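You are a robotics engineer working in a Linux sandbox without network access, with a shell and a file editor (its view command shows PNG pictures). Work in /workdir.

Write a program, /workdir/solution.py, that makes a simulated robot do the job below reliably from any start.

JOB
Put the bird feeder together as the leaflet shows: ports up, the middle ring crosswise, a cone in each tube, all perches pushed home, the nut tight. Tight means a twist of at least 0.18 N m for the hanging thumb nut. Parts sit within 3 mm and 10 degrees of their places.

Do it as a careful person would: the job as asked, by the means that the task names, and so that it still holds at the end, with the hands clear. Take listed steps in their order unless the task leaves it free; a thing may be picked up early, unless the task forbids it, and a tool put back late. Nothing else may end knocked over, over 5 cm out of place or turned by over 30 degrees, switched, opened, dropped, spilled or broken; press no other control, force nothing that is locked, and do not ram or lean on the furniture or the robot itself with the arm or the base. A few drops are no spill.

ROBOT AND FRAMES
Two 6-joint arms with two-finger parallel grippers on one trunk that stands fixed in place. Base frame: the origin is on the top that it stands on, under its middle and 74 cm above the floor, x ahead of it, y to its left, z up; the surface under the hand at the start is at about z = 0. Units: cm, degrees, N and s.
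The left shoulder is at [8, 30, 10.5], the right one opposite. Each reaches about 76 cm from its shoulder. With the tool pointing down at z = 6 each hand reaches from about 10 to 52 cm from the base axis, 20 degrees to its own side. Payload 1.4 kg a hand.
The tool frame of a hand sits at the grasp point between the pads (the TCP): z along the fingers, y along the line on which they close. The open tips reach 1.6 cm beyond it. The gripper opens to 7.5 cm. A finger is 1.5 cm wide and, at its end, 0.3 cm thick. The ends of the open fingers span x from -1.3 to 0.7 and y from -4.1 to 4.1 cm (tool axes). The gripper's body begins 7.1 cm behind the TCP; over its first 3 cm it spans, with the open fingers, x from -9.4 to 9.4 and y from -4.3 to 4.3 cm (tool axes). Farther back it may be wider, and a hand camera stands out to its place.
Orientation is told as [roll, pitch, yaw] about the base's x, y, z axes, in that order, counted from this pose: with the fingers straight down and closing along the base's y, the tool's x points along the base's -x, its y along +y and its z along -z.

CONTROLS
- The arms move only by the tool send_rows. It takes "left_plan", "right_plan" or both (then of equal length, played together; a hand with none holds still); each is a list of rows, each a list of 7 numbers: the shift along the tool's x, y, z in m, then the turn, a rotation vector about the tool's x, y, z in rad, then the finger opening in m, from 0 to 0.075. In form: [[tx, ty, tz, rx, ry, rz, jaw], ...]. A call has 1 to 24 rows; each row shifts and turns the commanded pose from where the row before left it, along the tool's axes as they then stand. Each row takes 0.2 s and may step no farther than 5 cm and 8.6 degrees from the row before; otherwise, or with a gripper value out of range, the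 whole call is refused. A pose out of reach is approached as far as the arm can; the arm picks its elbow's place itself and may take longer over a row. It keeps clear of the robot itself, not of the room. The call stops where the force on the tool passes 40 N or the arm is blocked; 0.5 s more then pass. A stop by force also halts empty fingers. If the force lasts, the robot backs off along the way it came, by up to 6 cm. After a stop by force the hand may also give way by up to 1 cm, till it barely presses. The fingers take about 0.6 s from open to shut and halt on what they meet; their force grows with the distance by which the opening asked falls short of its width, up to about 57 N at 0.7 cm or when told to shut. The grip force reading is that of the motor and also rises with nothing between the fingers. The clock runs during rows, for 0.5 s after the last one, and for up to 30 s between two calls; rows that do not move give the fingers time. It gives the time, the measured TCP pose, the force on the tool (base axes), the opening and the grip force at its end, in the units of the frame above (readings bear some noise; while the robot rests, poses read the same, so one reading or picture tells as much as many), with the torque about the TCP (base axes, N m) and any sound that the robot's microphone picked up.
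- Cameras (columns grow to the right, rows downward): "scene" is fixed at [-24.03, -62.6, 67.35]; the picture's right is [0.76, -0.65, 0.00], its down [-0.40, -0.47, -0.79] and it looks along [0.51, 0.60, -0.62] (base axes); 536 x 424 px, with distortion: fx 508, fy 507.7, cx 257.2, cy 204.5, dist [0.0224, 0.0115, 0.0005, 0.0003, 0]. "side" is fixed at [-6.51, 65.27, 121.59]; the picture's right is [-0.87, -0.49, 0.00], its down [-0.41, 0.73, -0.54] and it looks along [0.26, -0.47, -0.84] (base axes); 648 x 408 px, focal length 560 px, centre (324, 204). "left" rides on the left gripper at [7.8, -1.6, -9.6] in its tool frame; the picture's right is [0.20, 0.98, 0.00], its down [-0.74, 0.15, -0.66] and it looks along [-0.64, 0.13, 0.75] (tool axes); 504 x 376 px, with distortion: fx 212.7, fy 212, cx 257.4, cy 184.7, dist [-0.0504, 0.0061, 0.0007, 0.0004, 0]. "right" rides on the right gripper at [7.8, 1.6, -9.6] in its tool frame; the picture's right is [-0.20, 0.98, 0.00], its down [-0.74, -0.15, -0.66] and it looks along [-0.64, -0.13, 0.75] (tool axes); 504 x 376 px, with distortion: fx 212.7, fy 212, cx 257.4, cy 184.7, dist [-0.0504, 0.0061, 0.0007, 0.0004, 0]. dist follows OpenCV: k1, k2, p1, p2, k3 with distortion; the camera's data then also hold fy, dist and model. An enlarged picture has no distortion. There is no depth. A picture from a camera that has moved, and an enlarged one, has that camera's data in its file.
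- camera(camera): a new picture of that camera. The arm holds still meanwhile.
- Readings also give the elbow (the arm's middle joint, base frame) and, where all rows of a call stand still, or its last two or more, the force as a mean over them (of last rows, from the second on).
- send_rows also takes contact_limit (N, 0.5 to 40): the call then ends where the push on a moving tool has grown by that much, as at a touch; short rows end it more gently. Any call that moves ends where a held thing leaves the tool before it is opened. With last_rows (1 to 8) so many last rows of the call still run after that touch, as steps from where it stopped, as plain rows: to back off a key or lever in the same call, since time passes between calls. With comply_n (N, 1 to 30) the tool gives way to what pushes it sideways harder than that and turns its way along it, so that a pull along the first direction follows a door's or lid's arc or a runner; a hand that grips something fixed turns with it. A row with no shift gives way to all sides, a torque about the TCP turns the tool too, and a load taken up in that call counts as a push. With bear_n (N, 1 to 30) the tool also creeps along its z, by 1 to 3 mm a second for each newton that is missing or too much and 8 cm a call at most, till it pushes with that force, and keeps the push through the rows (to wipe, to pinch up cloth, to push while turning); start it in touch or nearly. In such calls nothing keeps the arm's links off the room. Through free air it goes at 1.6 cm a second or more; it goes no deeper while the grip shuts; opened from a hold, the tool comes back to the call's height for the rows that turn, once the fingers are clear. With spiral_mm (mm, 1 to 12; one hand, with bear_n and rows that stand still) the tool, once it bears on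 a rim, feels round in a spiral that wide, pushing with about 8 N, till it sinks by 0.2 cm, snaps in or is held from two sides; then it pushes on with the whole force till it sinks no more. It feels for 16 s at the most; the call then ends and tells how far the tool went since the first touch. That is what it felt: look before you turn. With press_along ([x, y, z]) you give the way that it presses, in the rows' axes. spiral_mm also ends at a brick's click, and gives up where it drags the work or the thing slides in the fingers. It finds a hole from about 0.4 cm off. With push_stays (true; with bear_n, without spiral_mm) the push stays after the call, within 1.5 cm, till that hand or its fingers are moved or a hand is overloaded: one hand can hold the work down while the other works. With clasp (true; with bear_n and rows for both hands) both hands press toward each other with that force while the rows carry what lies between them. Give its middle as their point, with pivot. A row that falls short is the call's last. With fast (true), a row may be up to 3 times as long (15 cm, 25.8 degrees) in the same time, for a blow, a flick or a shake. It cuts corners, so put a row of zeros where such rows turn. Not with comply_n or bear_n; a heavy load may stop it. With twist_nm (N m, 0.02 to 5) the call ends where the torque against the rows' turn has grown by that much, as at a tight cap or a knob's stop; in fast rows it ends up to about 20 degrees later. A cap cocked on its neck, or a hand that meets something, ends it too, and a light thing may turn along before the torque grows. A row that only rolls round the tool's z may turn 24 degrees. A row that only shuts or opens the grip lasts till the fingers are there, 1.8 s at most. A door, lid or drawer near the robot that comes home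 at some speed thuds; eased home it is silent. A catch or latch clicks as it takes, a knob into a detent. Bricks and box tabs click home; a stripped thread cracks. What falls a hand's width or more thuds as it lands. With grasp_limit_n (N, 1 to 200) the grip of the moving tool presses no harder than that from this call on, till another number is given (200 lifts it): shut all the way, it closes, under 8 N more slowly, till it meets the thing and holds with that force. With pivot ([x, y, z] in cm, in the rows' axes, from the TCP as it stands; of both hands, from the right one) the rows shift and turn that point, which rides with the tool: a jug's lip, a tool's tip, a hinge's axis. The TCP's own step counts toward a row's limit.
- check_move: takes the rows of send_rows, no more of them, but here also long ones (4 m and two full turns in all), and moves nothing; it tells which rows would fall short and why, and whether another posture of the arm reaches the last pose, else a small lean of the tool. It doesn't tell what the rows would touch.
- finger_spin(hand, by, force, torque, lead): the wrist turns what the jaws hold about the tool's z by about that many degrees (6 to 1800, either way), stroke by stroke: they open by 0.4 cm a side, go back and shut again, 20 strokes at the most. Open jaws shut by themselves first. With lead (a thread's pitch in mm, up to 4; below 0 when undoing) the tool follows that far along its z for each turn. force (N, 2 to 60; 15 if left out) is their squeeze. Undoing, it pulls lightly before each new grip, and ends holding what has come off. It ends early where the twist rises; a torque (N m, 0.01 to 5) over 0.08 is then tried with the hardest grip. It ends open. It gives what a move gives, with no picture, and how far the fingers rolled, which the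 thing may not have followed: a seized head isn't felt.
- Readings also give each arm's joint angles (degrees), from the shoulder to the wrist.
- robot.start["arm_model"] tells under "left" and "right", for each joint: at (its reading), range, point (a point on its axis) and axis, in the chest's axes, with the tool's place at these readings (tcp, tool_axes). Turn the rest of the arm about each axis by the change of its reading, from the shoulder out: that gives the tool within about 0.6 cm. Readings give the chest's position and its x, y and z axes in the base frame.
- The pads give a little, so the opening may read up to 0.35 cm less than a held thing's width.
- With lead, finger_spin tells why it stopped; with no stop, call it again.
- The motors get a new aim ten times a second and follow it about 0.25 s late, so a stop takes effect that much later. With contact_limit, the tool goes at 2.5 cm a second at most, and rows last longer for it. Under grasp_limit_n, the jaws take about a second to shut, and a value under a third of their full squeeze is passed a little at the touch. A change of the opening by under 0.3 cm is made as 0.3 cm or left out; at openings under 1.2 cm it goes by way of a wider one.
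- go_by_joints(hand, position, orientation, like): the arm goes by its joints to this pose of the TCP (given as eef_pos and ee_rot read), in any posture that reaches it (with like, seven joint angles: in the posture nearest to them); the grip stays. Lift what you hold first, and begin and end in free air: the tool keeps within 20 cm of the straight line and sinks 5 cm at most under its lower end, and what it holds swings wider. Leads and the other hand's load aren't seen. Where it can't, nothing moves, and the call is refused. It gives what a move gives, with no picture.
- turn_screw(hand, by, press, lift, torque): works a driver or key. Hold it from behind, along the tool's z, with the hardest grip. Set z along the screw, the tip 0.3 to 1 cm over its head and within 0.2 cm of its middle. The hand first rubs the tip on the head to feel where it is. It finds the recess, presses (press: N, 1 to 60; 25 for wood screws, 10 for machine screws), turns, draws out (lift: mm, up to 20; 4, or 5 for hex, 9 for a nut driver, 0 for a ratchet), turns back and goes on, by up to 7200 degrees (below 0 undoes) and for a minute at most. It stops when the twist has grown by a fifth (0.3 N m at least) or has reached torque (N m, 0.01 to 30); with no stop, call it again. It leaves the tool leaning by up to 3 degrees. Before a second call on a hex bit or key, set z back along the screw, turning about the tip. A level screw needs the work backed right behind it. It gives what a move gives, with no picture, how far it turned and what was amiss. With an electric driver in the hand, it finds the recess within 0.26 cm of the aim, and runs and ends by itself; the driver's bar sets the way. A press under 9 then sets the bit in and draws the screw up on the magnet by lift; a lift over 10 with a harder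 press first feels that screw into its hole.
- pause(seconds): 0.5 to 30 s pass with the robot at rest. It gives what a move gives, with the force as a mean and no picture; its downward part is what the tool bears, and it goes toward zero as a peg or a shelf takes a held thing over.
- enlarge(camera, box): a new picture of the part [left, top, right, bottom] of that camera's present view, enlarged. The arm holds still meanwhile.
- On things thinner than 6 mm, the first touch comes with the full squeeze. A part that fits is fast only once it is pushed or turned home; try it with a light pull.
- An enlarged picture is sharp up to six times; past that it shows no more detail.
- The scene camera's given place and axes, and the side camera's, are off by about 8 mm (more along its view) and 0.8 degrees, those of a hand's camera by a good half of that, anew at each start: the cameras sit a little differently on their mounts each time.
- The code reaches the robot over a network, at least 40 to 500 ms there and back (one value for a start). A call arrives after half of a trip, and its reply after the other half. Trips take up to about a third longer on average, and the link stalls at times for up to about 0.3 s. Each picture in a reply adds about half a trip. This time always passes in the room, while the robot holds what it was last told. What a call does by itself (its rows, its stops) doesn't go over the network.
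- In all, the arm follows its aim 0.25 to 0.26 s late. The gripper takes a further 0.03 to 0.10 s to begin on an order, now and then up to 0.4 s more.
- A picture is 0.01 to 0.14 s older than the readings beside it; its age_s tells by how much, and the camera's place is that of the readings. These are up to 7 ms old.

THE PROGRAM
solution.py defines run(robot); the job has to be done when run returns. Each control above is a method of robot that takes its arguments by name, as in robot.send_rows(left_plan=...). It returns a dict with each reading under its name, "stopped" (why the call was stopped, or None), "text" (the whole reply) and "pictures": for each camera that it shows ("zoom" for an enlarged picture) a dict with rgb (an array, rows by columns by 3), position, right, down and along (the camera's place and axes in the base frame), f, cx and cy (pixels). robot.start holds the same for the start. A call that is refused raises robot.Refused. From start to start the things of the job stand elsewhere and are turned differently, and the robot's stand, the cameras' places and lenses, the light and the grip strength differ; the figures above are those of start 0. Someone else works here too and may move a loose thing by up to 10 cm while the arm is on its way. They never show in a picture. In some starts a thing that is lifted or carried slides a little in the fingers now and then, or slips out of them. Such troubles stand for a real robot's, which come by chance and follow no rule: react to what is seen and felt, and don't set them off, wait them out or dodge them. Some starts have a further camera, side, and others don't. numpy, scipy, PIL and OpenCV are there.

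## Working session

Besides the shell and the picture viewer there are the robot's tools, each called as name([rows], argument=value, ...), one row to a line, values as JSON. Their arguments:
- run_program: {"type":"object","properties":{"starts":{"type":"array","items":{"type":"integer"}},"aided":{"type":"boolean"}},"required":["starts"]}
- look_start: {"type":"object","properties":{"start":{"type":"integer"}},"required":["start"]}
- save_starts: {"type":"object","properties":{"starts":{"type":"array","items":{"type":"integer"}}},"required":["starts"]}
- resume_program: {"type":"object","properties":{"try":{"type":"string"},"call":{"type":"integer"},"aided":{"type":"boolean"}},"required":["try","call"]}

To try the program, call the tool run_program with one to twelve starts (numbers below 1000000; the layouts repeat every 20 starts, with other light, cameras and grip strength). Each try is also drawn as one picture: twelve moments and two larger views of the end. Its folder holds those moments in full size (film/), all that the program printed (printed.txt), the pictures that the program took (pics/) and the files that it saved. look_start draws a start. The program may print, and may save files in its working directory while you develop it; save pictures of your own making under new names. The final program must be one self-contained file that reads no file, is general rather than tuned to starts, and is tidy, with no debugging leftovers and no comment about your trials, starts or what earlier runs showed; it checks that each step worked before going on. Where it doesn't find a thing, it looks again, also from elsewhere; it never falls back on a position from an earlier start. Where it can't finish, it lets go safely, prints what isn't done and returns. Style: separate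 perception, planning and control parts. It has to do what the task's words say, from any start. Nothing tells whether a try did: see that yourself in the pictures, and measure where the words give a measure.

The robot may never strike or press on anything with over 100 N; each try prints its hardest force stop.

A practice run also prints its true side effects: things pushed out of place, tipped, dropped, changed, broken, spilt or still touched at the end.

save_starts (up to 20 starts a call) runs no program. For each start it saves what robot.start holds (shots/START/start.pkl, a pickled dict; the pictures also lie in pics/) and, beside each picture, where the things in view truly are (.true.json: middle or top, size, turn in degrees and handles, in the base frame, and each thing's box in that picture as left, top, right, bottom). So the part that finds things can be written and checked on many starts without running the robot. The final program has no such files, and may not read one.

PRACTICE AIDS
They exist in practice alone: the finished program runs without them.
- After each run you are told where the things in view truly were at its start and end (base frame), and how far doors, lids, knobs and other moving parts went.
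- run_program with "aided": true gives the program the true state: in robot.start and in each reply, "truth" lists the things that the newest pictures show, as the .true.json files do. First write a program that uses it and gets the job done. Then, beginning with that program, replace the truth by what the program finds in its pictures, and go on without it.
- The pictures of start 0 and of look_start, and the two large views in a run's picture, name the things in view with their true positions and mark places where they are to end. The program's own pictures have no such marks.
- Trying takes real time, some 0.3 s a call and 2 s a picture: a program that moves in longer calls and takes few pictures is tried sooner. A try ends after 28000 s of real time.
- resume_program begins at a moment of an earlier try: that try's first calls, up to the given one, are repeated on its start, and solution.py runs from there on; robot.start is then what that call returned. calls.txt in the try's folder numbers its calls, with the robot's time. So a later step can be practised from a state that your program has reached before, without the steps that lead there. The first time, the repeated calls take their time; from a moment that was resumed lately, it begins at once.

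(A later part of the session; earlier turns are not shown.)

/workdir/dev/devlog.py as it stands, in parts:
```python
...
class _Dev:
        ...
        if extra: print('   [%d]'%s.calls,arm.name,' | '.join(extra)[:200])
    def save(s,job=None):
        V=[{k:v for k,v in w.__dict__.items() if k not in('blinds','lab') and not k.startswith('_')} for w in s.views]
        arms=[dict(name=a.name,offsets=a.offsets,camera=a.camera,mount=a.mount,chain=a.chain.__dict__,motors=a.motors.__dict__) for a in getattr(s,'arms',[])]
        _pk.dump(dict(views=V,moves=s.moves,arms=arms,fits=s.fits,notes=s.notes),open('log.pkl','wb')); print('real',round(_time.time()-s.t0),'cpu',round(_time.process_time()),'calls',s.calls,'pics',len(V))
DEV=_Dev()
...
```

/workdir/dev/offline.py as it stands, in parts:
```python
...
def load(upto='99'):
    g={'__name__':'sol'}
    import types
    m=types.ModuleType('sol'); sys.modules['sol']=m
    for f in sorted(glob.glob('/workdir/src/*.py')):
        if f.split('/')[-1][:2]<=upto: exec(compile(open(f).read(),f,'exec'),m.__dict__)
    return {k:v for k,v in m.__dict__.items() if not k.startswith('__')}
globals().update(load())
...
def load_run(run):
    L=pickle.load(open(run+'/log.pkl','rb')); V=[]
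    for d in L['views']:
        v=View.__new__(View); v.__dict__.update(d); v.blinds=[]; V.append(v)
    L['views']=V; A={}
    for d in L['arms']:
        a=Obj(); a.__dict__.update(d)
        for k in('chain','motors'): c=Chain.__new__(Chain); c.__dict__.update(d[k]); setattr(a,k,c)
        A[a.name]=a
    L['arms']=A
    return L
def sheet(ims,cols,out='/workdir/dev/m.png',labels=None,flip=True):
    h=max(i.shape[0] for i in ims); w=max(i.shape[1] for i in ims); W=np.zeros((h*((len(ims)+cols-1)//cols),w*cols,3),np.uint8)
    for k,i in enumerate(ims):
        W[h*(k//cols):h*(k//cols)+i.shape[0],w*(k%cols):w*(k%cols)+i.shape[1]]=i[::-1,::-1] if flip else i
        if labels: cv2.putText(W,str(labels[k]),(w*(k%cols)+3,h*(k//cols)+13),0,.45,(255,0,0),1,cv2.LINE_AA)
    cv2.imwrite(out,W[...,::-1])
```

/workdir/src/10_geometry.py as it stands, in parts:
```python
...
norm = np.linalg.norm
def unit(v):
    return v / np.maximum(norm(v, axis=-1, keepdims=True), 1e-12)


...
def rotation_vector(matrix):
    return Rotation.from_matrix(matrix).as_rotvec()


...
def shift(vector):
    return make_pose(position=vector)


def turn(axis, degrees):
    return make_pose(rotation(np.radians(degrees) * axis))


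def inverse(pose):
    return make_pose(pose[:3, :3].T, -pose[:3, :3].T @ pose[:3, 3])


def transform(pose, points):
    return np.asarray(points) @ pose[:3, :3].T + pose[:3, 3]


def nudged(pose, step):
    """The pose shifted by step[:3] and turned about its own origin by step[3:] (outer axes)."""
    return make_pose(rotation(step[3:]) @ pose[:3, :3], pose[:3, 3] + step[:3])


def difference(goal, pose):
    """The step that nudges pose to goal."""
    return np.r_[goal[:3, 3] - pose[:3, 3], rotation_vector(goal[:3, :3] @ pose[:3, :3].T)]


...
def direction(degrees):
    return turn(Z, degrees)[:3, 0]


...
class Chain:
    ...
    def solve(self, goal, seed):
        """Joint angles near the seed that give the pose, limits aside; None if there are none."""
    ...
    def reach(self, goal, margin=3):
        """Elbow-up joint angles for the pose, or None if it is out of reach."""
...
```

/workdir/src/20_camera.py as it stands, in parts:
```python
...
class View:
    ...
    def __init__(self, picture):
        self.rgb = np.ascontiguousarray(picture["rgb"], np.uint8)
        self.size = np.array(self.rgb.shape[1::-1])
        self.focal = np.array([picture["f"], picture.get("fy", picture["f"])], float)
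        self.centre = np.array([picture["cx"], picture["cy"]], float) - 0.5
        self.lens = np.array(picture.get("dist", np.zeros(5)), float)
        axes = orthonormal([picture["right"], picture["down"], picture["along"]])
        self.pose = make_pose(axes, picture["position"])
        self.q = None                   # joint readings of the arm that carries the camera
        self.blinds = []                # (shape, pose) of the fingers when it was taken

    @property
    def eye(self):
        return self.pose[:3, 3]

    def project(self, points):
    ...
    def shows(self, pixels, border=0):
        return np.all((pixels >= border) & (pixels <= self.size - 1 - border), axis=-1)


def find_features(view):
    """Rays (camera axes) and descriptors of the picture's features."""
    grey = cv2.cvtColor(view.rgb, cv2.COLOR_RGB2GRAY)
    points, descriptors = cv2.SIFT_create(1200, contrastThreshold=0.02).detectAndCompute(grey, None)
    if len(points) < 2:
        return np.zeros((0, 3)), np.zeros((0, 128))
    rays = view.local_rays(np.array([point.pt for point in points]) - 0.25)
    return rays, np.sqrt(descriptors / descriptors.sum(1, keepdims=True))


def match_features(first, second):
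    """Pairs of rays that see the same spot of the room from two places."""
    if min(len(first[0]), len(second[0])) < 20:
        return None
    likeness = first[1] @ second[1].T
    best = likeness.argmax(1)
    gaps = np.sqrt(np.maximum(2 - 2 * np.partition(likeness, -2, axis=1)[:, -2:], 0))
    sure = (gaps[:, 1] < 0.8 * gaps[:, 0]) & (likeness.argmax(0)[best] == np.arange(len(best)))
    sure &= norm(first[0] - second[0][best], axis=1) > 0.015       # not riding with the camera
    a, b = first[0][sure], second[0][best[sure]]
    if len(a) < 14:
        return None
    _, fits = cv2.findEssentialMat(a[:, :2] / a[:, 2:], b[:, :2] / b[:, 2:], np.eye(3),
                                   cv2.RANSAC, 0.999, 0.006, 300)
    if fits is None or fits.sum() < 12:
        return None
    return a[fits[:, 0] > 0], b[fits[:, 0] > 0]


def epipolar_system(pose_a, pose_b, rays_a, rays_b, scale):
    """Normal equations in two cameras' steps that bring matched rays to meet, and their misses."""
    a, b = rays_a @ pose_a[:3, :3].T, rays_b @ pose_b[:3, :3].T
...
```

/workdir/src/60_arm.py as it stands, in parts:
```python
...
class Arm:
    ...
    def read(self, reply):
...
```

View /workdir/dev/m2.png

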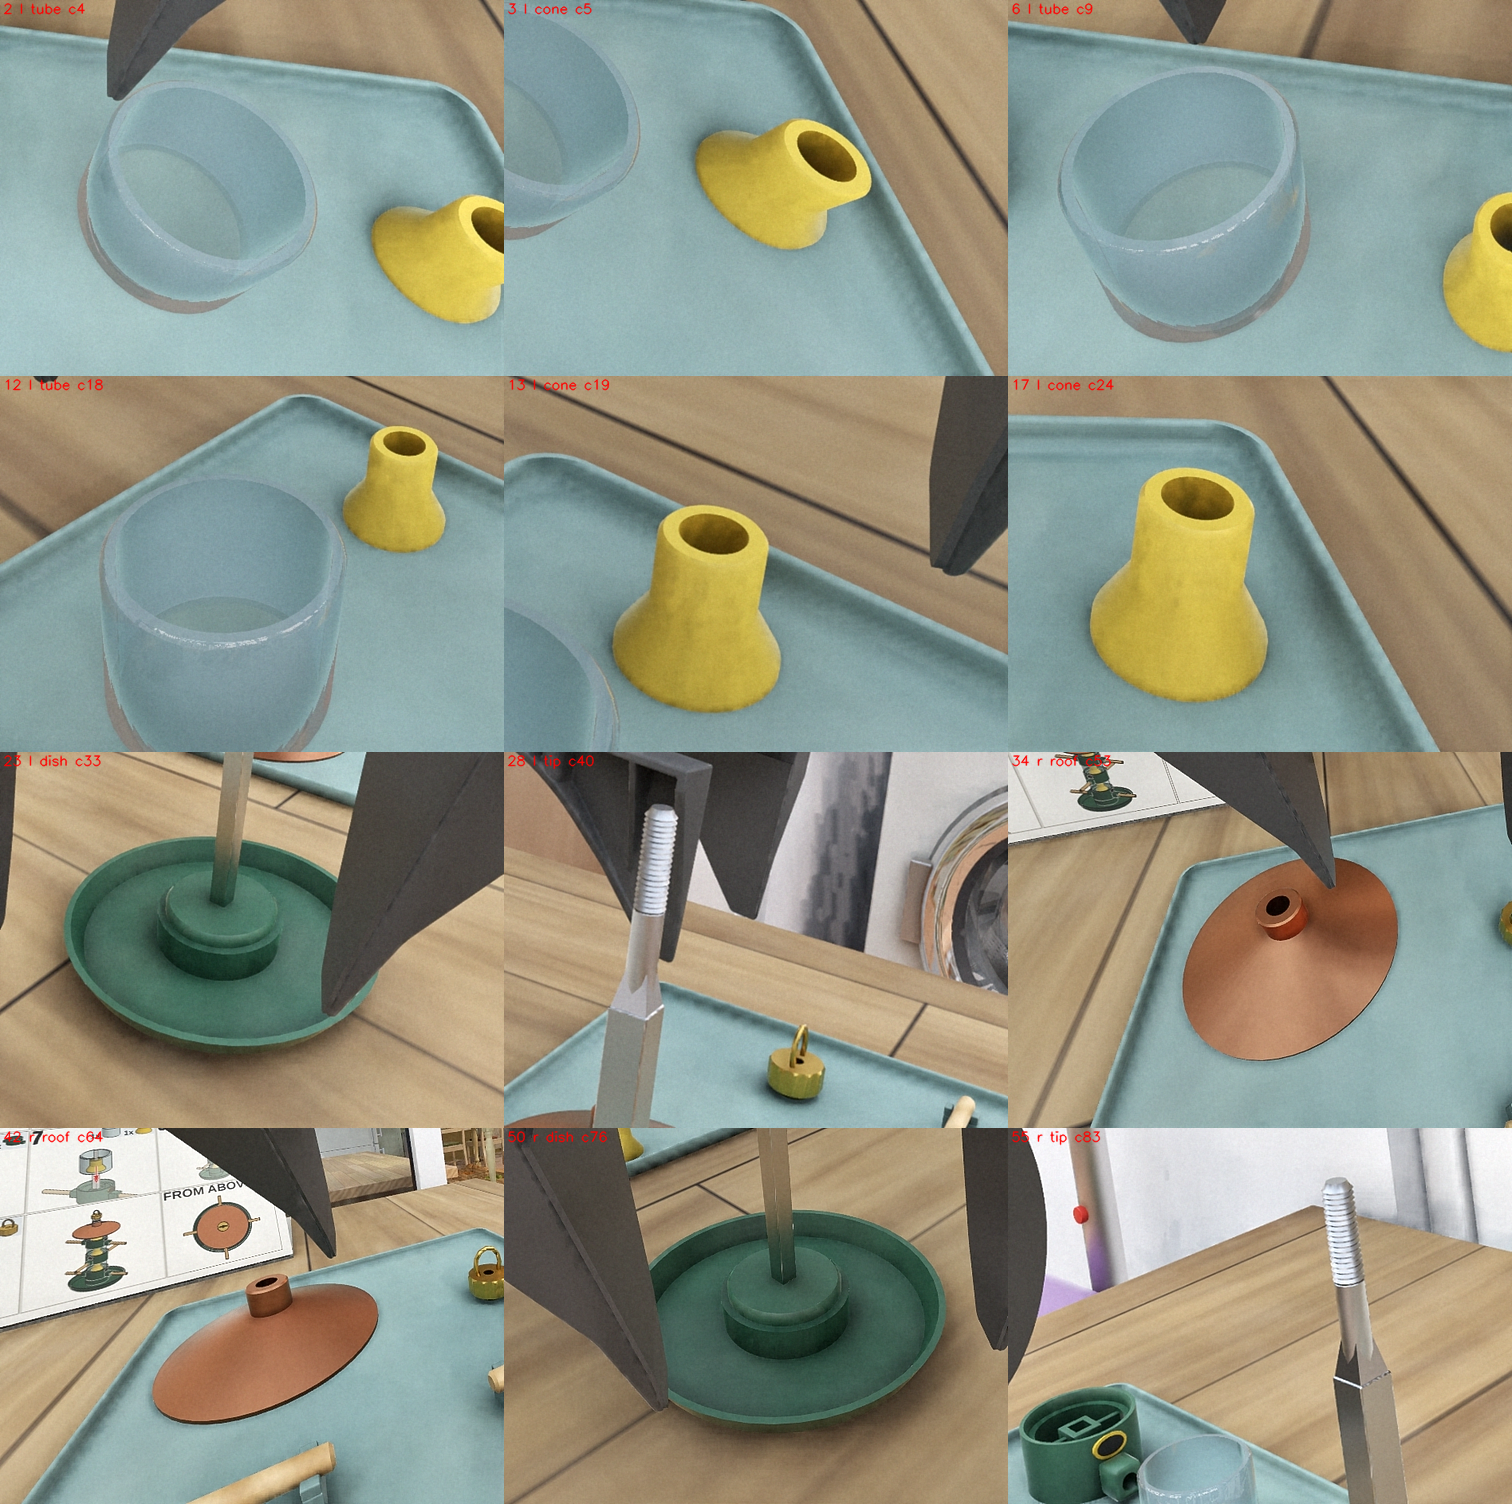

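View /workdir/dev/m.png

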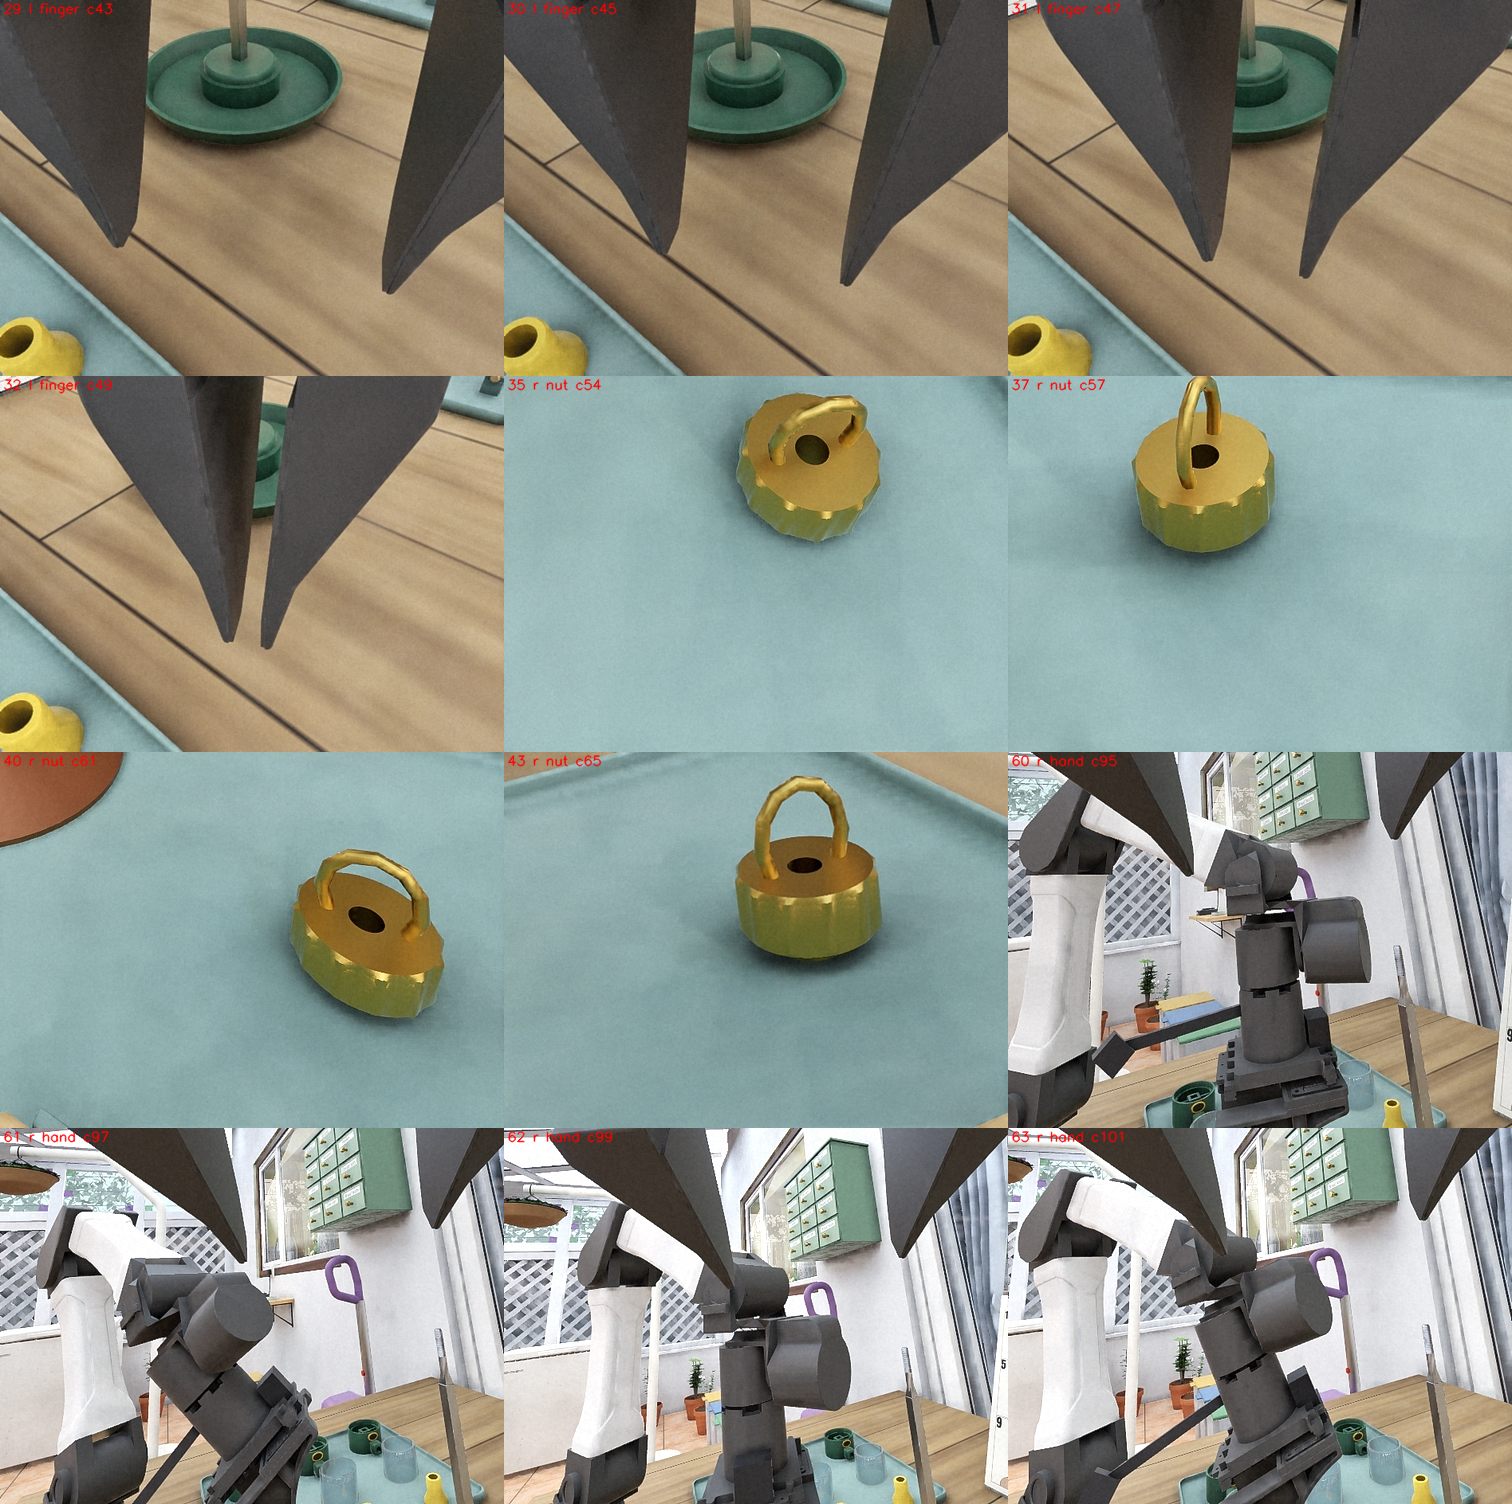

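```bash
cd /workdir; cat > src/00_head.py <<'EOF'
"""Assembles the bird feeder with two arms. Lengths are in cm, poses are 4 x 4 matrices."""
import itertools
from dataclasses import dataclass, field
from functools import cached_property

import cv2
import numpy as np
from scipy.spatial import ConvexHull, cKDTree
from scipy.spatial.distance import cdist
from scipy.spatial.transform import Rotation

EOF
cat > src/15_shapes.py <<'EOF'

# ======================================================================================
# Shapes
# ======================================================================================

def lathe(profile, sides=32):
    """Triangles swept by a line of (radius, height) that has the material on its left.

    With four sides it gives a square bar, and the radii are those of its flats.
    """
    angles = (np.arange(sides + 1) + 0.5) * 2 * np.pi / sides
    stretch = np.sqrt(2) if sides == 4 else 1 + 2 / sides ** 2
    grid = np.array([[(r * stretch * np.cos(a), r * stretch * np.sin(a), z) for a in angles]
                     for r, z in profile])
    a, b, c, d = grid[:-1, :-1], grid[:-1, 1:], grid[1:, 1:], grid[1:, :-1]
    return np.concatenate([np.stack([a, b, c], 2), np.stack([a, c, d], 2)]).reshape(-1, 3, 3)


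def hull(points):
    """Triangles of the convex hull."""
    found = ConvexHull(points)
    faces = found.points[found.simplices]
    normals = np.cross(faces[:, 1] - faces[:, 0], faces[:, 2] - faces[:, 0])
    inward = np.sum(normals * found.equations[:, :3], 1) < 0
    faces[inward] = faces[inward, ::-1]
    return faces


class Shape:
    """A surface of triangles, with the points at which a camera may see edges on it."""

    def __init__(self, *pieces, spacing=0.25):
        faces = np.concatenate(pieces)
        normals = np.cross(faces[:, 1] - faces[:, 0], faces[:, 2] - faces[:, 0])
        areas = norm(normals, axis=1) / 2
        self.faces, self.normals = faces[areas > 1e-9], unit(normals[areas > 1e-9])
        self.areas = areas[areas > 1e-9]
        sides = {}
        for face, normal in zip(self.faces.round(6).tolist(), self.normals):
            for a, b in itertools.combinations(map(tuple, face), 2):
                sides.setdefault((b, a) if (b, a) in sides else (a, b), []).append(normal)
        marks = []
        for ends, beside in sides.items():
            a, b = np.array(ends)
            first, second = beside[0], beside[-1] if len(beside) > 1 else np.zeros(3)
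            if first @ second < 0.9999:
                count = int(norm(b - a) / spacing) + 1
                marks += [(a + (b - a) * (k + 0.5) / count, unit(b - a), first, second)
                          for k in range(count)]
        self.marks, self.tangents, *self.beside = np.transpose(marks, (1, 0, 2))
        self.creased = np.sum(self.beside[0] * self.beside[1], 1) < 0.6

    def outline(self, eye):
        """Indices of the marks that are creases or contours when seen from there."""
        first, second = (np.sum(normals * (eye - self.marks), 1) > 0 for normals in self.beside)
        return np.flatnonzero((first != second) | (self.creased & first))

    def hides(self, points, eye):
        """Which of the points it hides from the eye."""
        corners = self.faces - eye
        corners = corners[np.sum(corners[:, 0] * self.normals, 1) < -1e-4]
        rays = points - eye
        rays = (rays - 0.06 * unit(rays)).T.astype(np.float32)
        shares = np.linalg.inv(corners).transpose(2, 0, 1).astype(np.float32) @ rays
        return np.any((shares.min(0) >= 0) & (shares.sum(0) > 1), axis=0)

    def sample(self, count):
        """Points spread over the surface."""
        chance = np.random.default_rng(0)
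        chosen = np.searchsorted(np.cumsum(self.areas), (np.arange(count) + 0.5) / count * self.areas.sum())
        return np.einsum("nk,nkd->nd", chance.dirichlet(np.ones(3), count), self.faces[chosen])

EOF
cat > src/30_fit.py <<'EOF'

# ======================================================================================
# Perception: fitting shapes to the edges in pictures
# ======================================================================================

def doubt(shifts, degrees):
    """How far a pose may be off, along and about three axes."""
    return np.r_[np.ones(3) * shifts, np.radians(np.ones(3) * degrees)]


VIEW_DOUBT = doubt(0.07, 0.15)


@dataclass(eq=False)
class Guess:
    """Where a shape is thought to be. Its doubt counts along the given axes."""
    shape: Shape
    pose: np.ndarray
    doubt: np.ndarray
    axes: np.ndarray = field(default_factory=lambda: np.eye(3))
    support: float = 0.0                # the share of its edges that the pictures show


def unhidden(points, view, blinds):
    """Which points are in the picture with none of the (shape, pose) in front of them."""
    seen = view.shows(view.project(points), 2) & ((points - view.eye) @ view.pose[:3, 2] > 1)
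    for shape, pose in blinds:
        back = inverse(pose)
        seen[seen] = ~shape.hides(transform(back, points[seen]), transform(back, view.eye))
    return seen


def visible_marks(shape, pose, view, others=(), most=400):
    marks = shape.outline(transform(inverse(pose), view.eye))
    marks = marks[view.shows(view.project(transform(pose, shape.marks[marks])))]
    marks = np.random.default_rng(0).permutation(marks)[:most]
    blinds = [*view.blinds, *others, (shape, pose)]
    return marks[unhidden(transform(pose, shape.marks[marks]), view, blinds)]


def project_marks(shape, pose, marks, view):
    """Their places, their pixels, the edges' normals there, and the pixels along these per cm."""
    points, tangents = transform(pose, shape.marks[marks]), shape.tangents[marks] @ pose[:3, :3].T
    pixels = view.project(points)
    normals = unit(view.project(points + 0.01 * tangents) - pixels)[:, ::-1] * [1, -1]
    across = unit(np.cross(points - view.eye, tangents))
    gain = np.sum((view.project(points + 0.01 * across) - pixels) * normals, 1) / 0.01
    return points, pixels, normals, across * gain[:, None]


def read_pixels(image, pixels):
    return cv2.remap(image, pixels.astype(np.float32), None, cv2.INTER_LINEAR)


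def edge_strength(edges, pixels, normals):
    """For rows of pixels, each row with one normal: how strong an edge runs across it."""
    doubled = np.c_[normals[:, 0] ** 2 - normals[:, 1] ** 2, 2 * normals[:, 0] * normals[:, 1]]
    return np.einsum("nkd,nd->nk", read_pixels(edges, pixels), doubled)


def nearest_edges(view, pixels, normals, reach):
    """How many pixels along each normal the likeliest edge lies, and how sure that is."""
    span = np.ceil(min(2.5 * reach.max(), 40)) + 1
    steps = np.arange(-span, span + 1)
    line = edge_strength(view.edges, pixels[:, None] + steps[:, None] * normals[:, None], normals)
    before, here, after = line[:, :-2], line[:, 1:-1], line[:, 2:]
    peak = (here >= before) & (here > after) & (here > view.grain)
    offsets = steps[1:-1] + (after - before) / np.where(peak, 4 * here - 2 * before - 2 * after, 1e9)
    sureness = np.where(peak, 1 - view.grain / np.maximum(here, view.grain), 0)
    sureness *= np.exp(-0.5 * (offsets / reach[:, None]) ** 2)
    best = np.arange(len(pixels)), sureness.argmax(1)
    return offsets[best], sureness[best]


def fit(guesses, views, reach=0.15, view_doubt=VIEW_DOUBT):
    """Moves the guesses till their edges lie on those in the views, from about reach cm off."""
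    bodies = [*guesses, *views]
    starts = [body.pose for body in bodies]
    axes = [np.kron(np.eye(2), guess.axes) for guess in guesses] + [np.eye(6)] * len(views)
    stiffness = np.concatenate([guess.doubt for guess in guesses] + [view_doubt] * len(views)) ** -2
    steps = np.zeros((len(bodies), 6))
    pairs = list(itertools.product(enumerate(guesses), enumerate(views, len(guesses))))
    for lap, slack in enumerate(np.r_[np.geomspace(reach, 0.02, 9), 0.02, 0.02, 0.02]):
        if lap % 6 == 0:
            marks = [visible_marks(guess.shape, guess.pose, view,
                                   [(other.shape, other.pose) for other in guesses if other is not guess])
                     for (_, guess), (_, view) in pairs]
        curvature, slope = np.diag(stiffness), -stiffness * steps.ravel()
        found, sought = np.zeros((2, len(guesses)))
        for ((i, guess), (j, view)), chosen in zip(pairs, marks):
            if len(chosen) < 3:
                continue
            points, pixels, normals, gains = project_marks(guess.shape, guess.pose, chosen, view)
            spread = np.hypot(slack * norm(gains, axis=1), 0.9)
            offsets, sureness = nearest_edges(view, pixels, normals, spread)
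            rows = np.zeros((len(chosen), *steps.shape))
            rows[:, i] = np.c_[gains, np.cross(points - guess.pose[:3, 3], gains)] @ axes[i]
            rows[:, j] = -np.c_[gains, np.cross(points - view.eye, gains)]
            rows = rows.reshape(len(chosen), -1)
            weighted = rows.T * sureness / spread ** 2 * min(1, 60 / len(chosen))
            curvature, slope = curvature + weighted @ rows, slope + weighted @ offsets
            found[i], sought[i] = found[i] + sureness.sum(), sought[i] + len(chosen)
        steps += np.linalg.solve(curvature, slope).reshape(steps.shape)
        for body, start, frame, step in zip(bodies, starts, axes, steps):
            body.pose = nudged(start, frame @ step)
    for guess, share in zip(guesses, found / np.maximum(sought, 20)):
        guess.support = share
    DEV.fit(guesses, views, marks)  # DEV
    for view, start in zip(views, starts[len(guesses):]):
        view.pose = start


def scan(shape, pose, views, offsets, blur, most=150):
    """How well the shape's edges meet those in the views when it is shifted by each offset."""
    total, count = np.zeros(len(offsets)), 0
    for view in views:
        marks = visible_marks(shape, pose, view, most=most)
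        if len(marks) > 2:
            points, _, normals, gains = project_marks(shape, pose, marks, view)
            ridges = view.ridges(blur * np.median(norm(gains, axis=1)))
            strength = edge_strength(ridges, view.project(points[:, None] + offsets), normals)
            total, count = total + np.sum(np.maximum(strength, 0) ** 2, 0), count + len(marks)
    return total / max(count, 20)


def lattice(first, second, radius, step):
    """Offsets on a square grid along two directions."""
    ticks = np.arange(-int(radius / step), int(radius / step) + 1) * step
    return (ticks[:, None, None] * first + ticks[:, None] * second).reshape(-1, 3)

EOF
python3 - <<'EOF'
import re
s=open('/workdir/src/20_camera.py').read()
s=s.replace('''        self.blinds = []                # (shape, pose) of the fingers when it was taken
''','''        self.blinds = []                # (shape, pose) of the fingers when it was taken
        self._ridges = {}
''')
s=s.replace('''axis=-1)


def find_features''','''axis=-1)

    @cached_property
    def edges(self):
        """Each pixel's colour gradient, as its size times (cos, sin) of twice its direction."""
        smooth = cv2.GaussianBlur(np.float32(self.rgb + 8.0) ** 0.7, (0, 0), 1.0)
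        smooth = smooth @ np.float32([[0.6, 0.6, 0.6], [1.4, -1.4, 0], [0.8, 0.8, -1.6]]).T
        right, down = cv2.Scharr(smooth, -1, 1, 0), cv2.Scharr(smooth, -1, 0, 1)
        doubled = np.dstack([np.sum(right ** 2 - down ** 2, 2), 2 * np.sum(right * down, 2)])
        return doubled / np.sqrt(norm(doubled, axis=2, keepdims=True) + 1e-6)

    @cached_property
    def grain(self):
        """The strength of edges that are mere noise."""
        return max(2.5 * np.percentile(norm(self.edges[::3, ::3], axis=2), 20), 5)

    def ridges(self, width):
        """The crests of the edges, of strength 1 at most, fading off over so many pixels."""
        width = max(1, round(width))
        if width not in self._ridges:
            size = norm(self.edges, axis=2)
            angle = np.arctan2(self.edges[..., 1], self.edges[..., 0]) / 2
            slopes = [np.int16(size * along) for along in (np.cos(angle), np.sin(angle))]
            crest = cv2.Canny(*slopes, 1.5 * self.grain, 2.5 * self.grain, L2gradient=True) > 0
            crest[0, 0] = True
            gap, nearest = cv2.distanceTransformWithLabels(np.uint8(~crest), cv2.DIST_L2, 3,
                                                           labelType=cv2.DIST_LABEL_PIXEL)
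            crests = self.edges[crest] / (size[crest, None] + 0.5 * self.grain)
            fading = np.exp(-0.25 * (gap[..., None] / width) ** 2)
            self._ridges[width] = np.float32(crests[nearest - 1] * fading)
        return self._ridges[width]


def find_features''')
open('/workdir/src/20_camera.py','w').write(s)
s=open('/workdir/dev/devlog.py').read()
s=s.replace("    def save(s","""    def fit(s,guesses,views,marks):
        rec=dict(tag=s.tag,call=s.calls,poses=[g.pose for g in guesses],support=[g.support for g in guesses],views=[])
        for j,v in enumerate(views):
            px=[];su=[]
            for i,g in enumerate(guesses):
                m=marks[i*len(views)+j]
                if len(m)>2:
                    _,p,n,ga=project_marks(g.shape,g.pose,m,v); px.append(p); su.append(nearest_edges(v,p,n,np.hypot(.02*norm(ga,axis=1),.9))[1])
            rec['views'].append((getattr(v,'index',None),v.pose,np.concatenate(px).astype(np.float32) if px else np.zeros((0,2)),np.concatenate(su).astype(np.float16) if px else np.zeros(0)))
        s.fits.append(rec)
    def save(s""").replace("('blinds','lab')","('blinds','lab','edges','grain','hsv')")
open('/workdir/dev/devlog.py','w').write(s)
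s=open('/workdir/dev/offline.py').read()
s=s.replace("    return {k:v","    exec(compile(open('/workdir/dev/devlog.py').read(),'devlog','exec'),m.__dict__)\n    return {k:v").replace("v.blinds=[];","v.blinds=[]; v._ridges={};")
s+='''
def overlay(view,px,su,scale=1,crop=None):
    im=view.rgb; o=np.zeros(2)
    if crop and len(px):
        c=(px.min(0)+px.max(0))/2; half=max((px.max(0)-px.min(0)).max()/2*1.15,20); o=c-half; scale=crop/(2*half)
        im=cv2.warpAffine(im,np.array([[scale,0,-o[0]*scale],[0,scale,-o[1]*scale]]),(crop,crop),flags=cv2.INTER_CUBIC)
    else: im=cv2.warpAffine(im,np.array([[scale,0,0],[0,scale,0.]]),(int(im.shape[1]*scale),int(im.shape[0]*scale)),flags=cv2.INTER_LINEAR)
    for p,s in zip((px-o)*scale,su): cv2.circle(im,tuple(int(x) for x in p*16),12,(255,255,255) if s>.4 else (255,0,0),-1,cv2.LINE_AA,4)
    return im
def fit_images(rec,V,**k): return [overlay(V[i],px,su,**k) for i,_,px,su in rec['views']]
'''
open('/workdir/dev/offline.py','w').write(s)
EOF
cat > dev/measure.py <<'EOF'
from offline import *
def measure(build,P,pose,views,V,dbt,free=None,reach=.15,search=1.5,laps=6,crop=500,cols=3,vd=doubt(.1,.2),pri=.15,slack=.06):
    P=dict(P); free=free or list(P)
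    sh=build(**P)
    if search:
        off=lattice(X,Y,search,.1); sc=scan(sh,pose,views,off,.12,400); pose=shift(off[sc.argmax()])@pose
    g=Guess(sh,pose,dbt)
    for lap,sl in enumerate(np.geomspace(slack,.015,laps)):
        g.shape=sh=build(**P); fit([g],views,reach if lap==0 else .04,vd); rec=DEV.fits[-1]
        D=[]
        for k in free:
            for e in (2e-3,-2e-3,5e-4,-5e-4):
                s2=build(**{**P,k:P[k]+e})
                if s2.marks.shape==sh.marks.shape and np.abs(s2.marks-sh.marks).max()<.05: D.append((s2.marks-sh.marks)/e); break
            else:
                j=cKDTree(s2.marks).query(sh.marks)[1]; D.append(np.clip((s2.marks[j]-sh.marks)/e,-2,2))
        D=np.array(D); n=len(free); N=n+6+6*len(views)
        H=np.diag(np.r_[[pri]*n,dbt,np.tile(vd,len(views))]**-2.); b=np.zeros(N)
        for j,(v,r) in enumerate(zip(views,rec['views'])):
            keep=v.pose; v.pose=r[1]; m=visible_marks(sh,g.pose,v,most=3000)
            if len(m)>2:
                pts,px,nr,ga=project_marks(sh,g.pose,m,v); sp=np.hypot(sl*norm(ga,axis=1),.9); o,s=nearest_edges(v,px,nr,sp)
                rows=np.zeros((len(m),N)); rows[:,:n]=np.einsum('knd,nd->nk',D[:,m]@g.pose[:3,:3].T,ga); rows[:,n:n+6]=np.c_[ga,np.cross(pts-g.pose[:3,3],ga)]
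                rows[:,n+6+6*j:n+12+6*j]=-np.c_[ga,np.cross(pts-v.eye,ga)]; w=rows.T*s/sp**2; H+=w@rows; b+=w@o
            b[n+6+6*j:n+12+6*j]-=difference(v.pose,keep)/vd**2
            v.pose=keep
        x=np.linalg.solve(H,b); sd=np.sqrt(np.diag(np.linalg.inv(H)))
        for k,d in zip(free,x): P[k]+=d
        g.pose=nudged(g.pose,x[n:n+6])
    g.shape=build(**P); fit([g],views,.03,vd)
    print(' '.join(f'{k}={P[k]:.3f}({s:.3f})' for k,s in zip(free,sd))); print('pos',g.pose[:3,3],'rot',np.degrees(rotation_vector(g.pose[:3,:3])),'support',round(g.support,2))
    sheet(fit_images(DEV.fits[-1],V,crop=crop),cols,labels=[v.index for v in views])
    return P,g
EOF
cat > dev/m_ring.py <<'EOF'
from measure import *
V=load_run('/workdir/runs/008_start0')['views']
def ring(R,H,r1,z1,r2,hub,hole,hz,sw,sz,sl,sr,pz,pa,pb,px,qa,qb):
    pcs=[lathe([(r2,0),(R,0),(R,H),(r1,H),(r1,z1),(r2,z1),(r2,0)]),lathe([(hole,.6),(hub,.6),(hub,hz),(hole,hz),(hole,.6)],4)]
    for s in (0,180):
        T=turn(Z,s)@shift([0,0,sz])@turn(Y,90)
        pcs+=[transform(T,lathe([(sw,2.6),(sw,sl),(0,sl)],4)),transform(T,lathe([(sr,sl+.01),(0,sl+.01)],20))]
        T=turn(Z,s)@shift([0,0,pz])@turn(Y,90)
        pcs+=[transform(T,lathe([(1,px),(0,px)],24)*[pb,pa,1]),transform(T,lathe([(1,px+.02),(0,px+.02)],24)*[qb,qa,1])]
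    return Shape(*pcs)
P=dict(R=2.85,H=3,r1=2.6,z1=2.4,r2=2.2,hub=.7,hole=.43,hz=2.4,sw=.68,sz=.8,sl=4.3,sr=.43,pz=2.2,pa=.85,pb=.55,px=2.9,qa=.68,qb=.4)
measure(ring,P,shift([44,35.5,0])@turn(Z,90),[V[i] for i in (1,5,9,15,19)],V,doubt(1,[.3,.3,5]),search=2,reach=.3,laps=8,slack=.1)
EOF
cd dev; time python3 m_ring.py
```

```text
R=2.848(0.019) H=3.007(0.021) r1=2.637(0.018) z1=2.368(0.017) r2=2.206(0.015) hub=0.793(0.006) hole=0.439(0.006) hz=2.399(0.017) sw=0.725(0.006) sz=0.842(0.011) sl=4.265(0.029) sr=0.517(0.008) pz=2.246(0.018) pa=0.815(0.011) pb=0.492(0.008) px=2.911(0.021) qa=0.769(0.011) qb=0.504(0.008)
pos [42.44 37.08 -0.22] rot [ 0.66  0.53 92.18] support 0.64
real	0m3.435s
user	0m4.357s
sys	0m0.112s
```

View /workdir/dev/m.png

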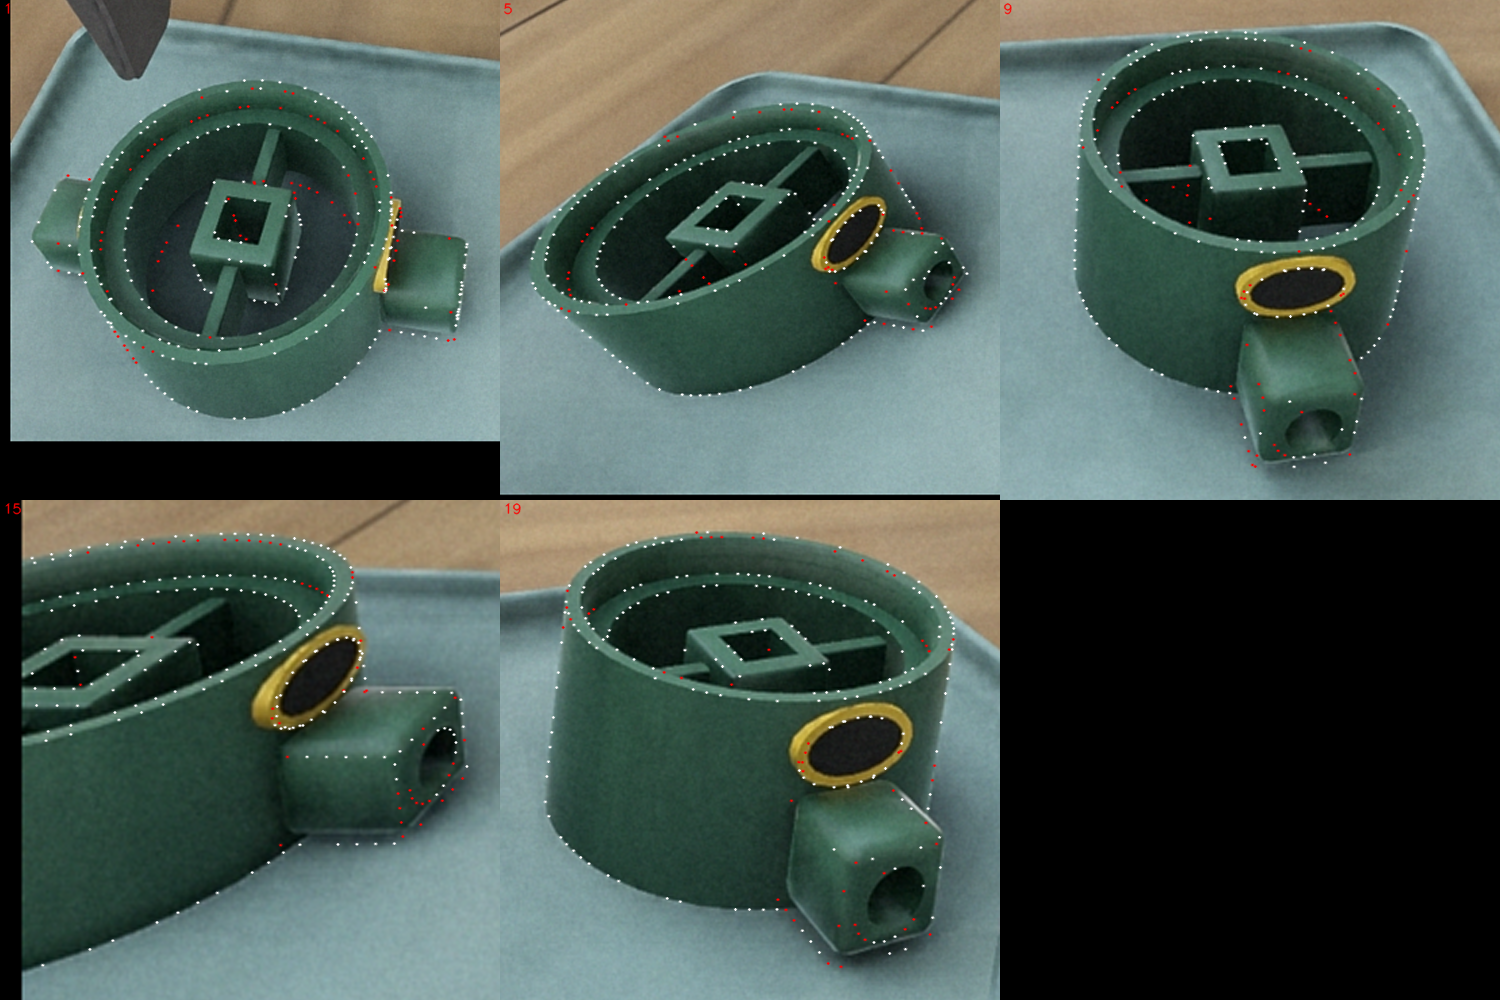

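```bash
cd /workdir/dev; sed -i 's/^P=dict.*/P=dict(R=2.85,H=3,r1=2.63,z1=2.4,r2=2.2,hub=.79,hole=.44,hz=2.4,sw=.7,sz=.95,sl=4.3,sr=.42,pz=2.25,pa=1.0,pb=.6,px=2.92,qa=.78,qb=.42)/; s/slack=.1)/slack=.04)/' m_ring.py; python3 m_ring.py; cp m.png m2.png
cat > m_rest.py <<'EOF'
from measure import *
V=load_run('/workdir/runs/008_start0')['views']; ims=[]
def go(*a,n=3,**k):
    r=measure(*a,**k); ims.extend(fit_images(DEV.fits[-1],V,crop=400)[:n]); return r
D=doubt(1,[.3,.3,.001])
go(lambda R,r,H:Shape(lathe([(r,0),(R,0),(R,H),(r,H),(r,0)])),dict(R=2.5,r=2.2,H=3.8),shift([42.7,26.8,-.22]),[V[i] for i in (2,6,12,16,21)],V,doubt([1,1,.05],[.3,.3,.001]),n=4)
go(lambda R,z0,r,z1,H,h:Shape(lathe([(0,0),(R,0),(R,z0),(r,z1),(r,H),(h,H),(h,1)])),dict(R=1.5,z0=.1,r=.9,z1=1.2,H=2.6,h=.62),shift([43,19.4,-.22]),[V[i] for i in (3,7,13,17)],V,doubt([1,1,.05],[.3,.3,.001]),n=4)
go(lambda R,z0,r,z1,H,h:Shape(lathe([(0,0),(R,0),(R,z0),(r,z1),(r,H),(h,H),(h,1)],48)),dict(R=5.7,z0=.15,r=1.05,z1=2.3,H=3.5,h=.6),shift([39,-25,0.2]),[V[i] for i in (34,39,42,33,38,41)],V,D,search=3,reach=.5,slack=.15,laps=10,pri=.3,n=3)
go(lambda R,z0,H,h,rb:Shape(lathe([(0,0),(rb,0),(rb,z0),(R,z0),(R,H),(h,H),(h,1)])),dict(R=1.3,z0=.5,H=1.6,h=.3,rb=.7),shift([40,-38.5,0.2]),[V[i] for i in (35,37,40,43,45)],V,D,search=3,reach=.3,slack=.1,laps=10,pri=.3,n=5)
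sheet(ims,4)
EOF
python3 m_rest.py
```

```text
R=2.850(0.019) H=3.012(0.021) r1=2.640(0.018) z1=2.375(0.017) r2=2.206(0.015) hub=0.793(0.006) hole=0.440(0.006) hz=2.404(0.017) sw=0.672(0.006) sz=0.931(0.011) sl=4.270(0.029) sr=0.419(0.007) pz=2.249(0.017) pa=0.889(0.011) pb=0.481(0.008) px=2.907(0.021) qa=0.750(0.010) qb=0.508(0.008)
pos [42.45 37.1  -0.24] rot [ 0.6   0.55 92.9 ] support 0.65
R=2.479(0.009) r=2.215(0.009) H=3.747(0.016)
pos [42.96 26.88 -0.2 ] rot [-0.07  1.43  0.  ] support 0.51
R=1.499(0.007) z0=0.225(0.018) r=0.938(0.005) z1=1.110(0.026) H=2.580(0.013) h=0.605(0.004)
pos [43.32 19.48 -0.19] rot [0.29 1.25 0.  ] support 0.77
R=6.264(0.043) z0=0.005(0.006) r=1.191(0.009) z1=1.923(0.017) H=3.516(0.025) h=0.594(0.006)
pos [ 43.52 -26.08  -0.14] rot [ 0.34  0.21 -0.  ] support 0.83
R=1.300(0.009) z0=0.425(0.032) H=1.628(0.032) h=0.332(0.003) rb=0.586(0.060)
pos [ 40.63 -39.57  -0.02] rot [ 0.09  1.22 -0.  ] support 0.78
```

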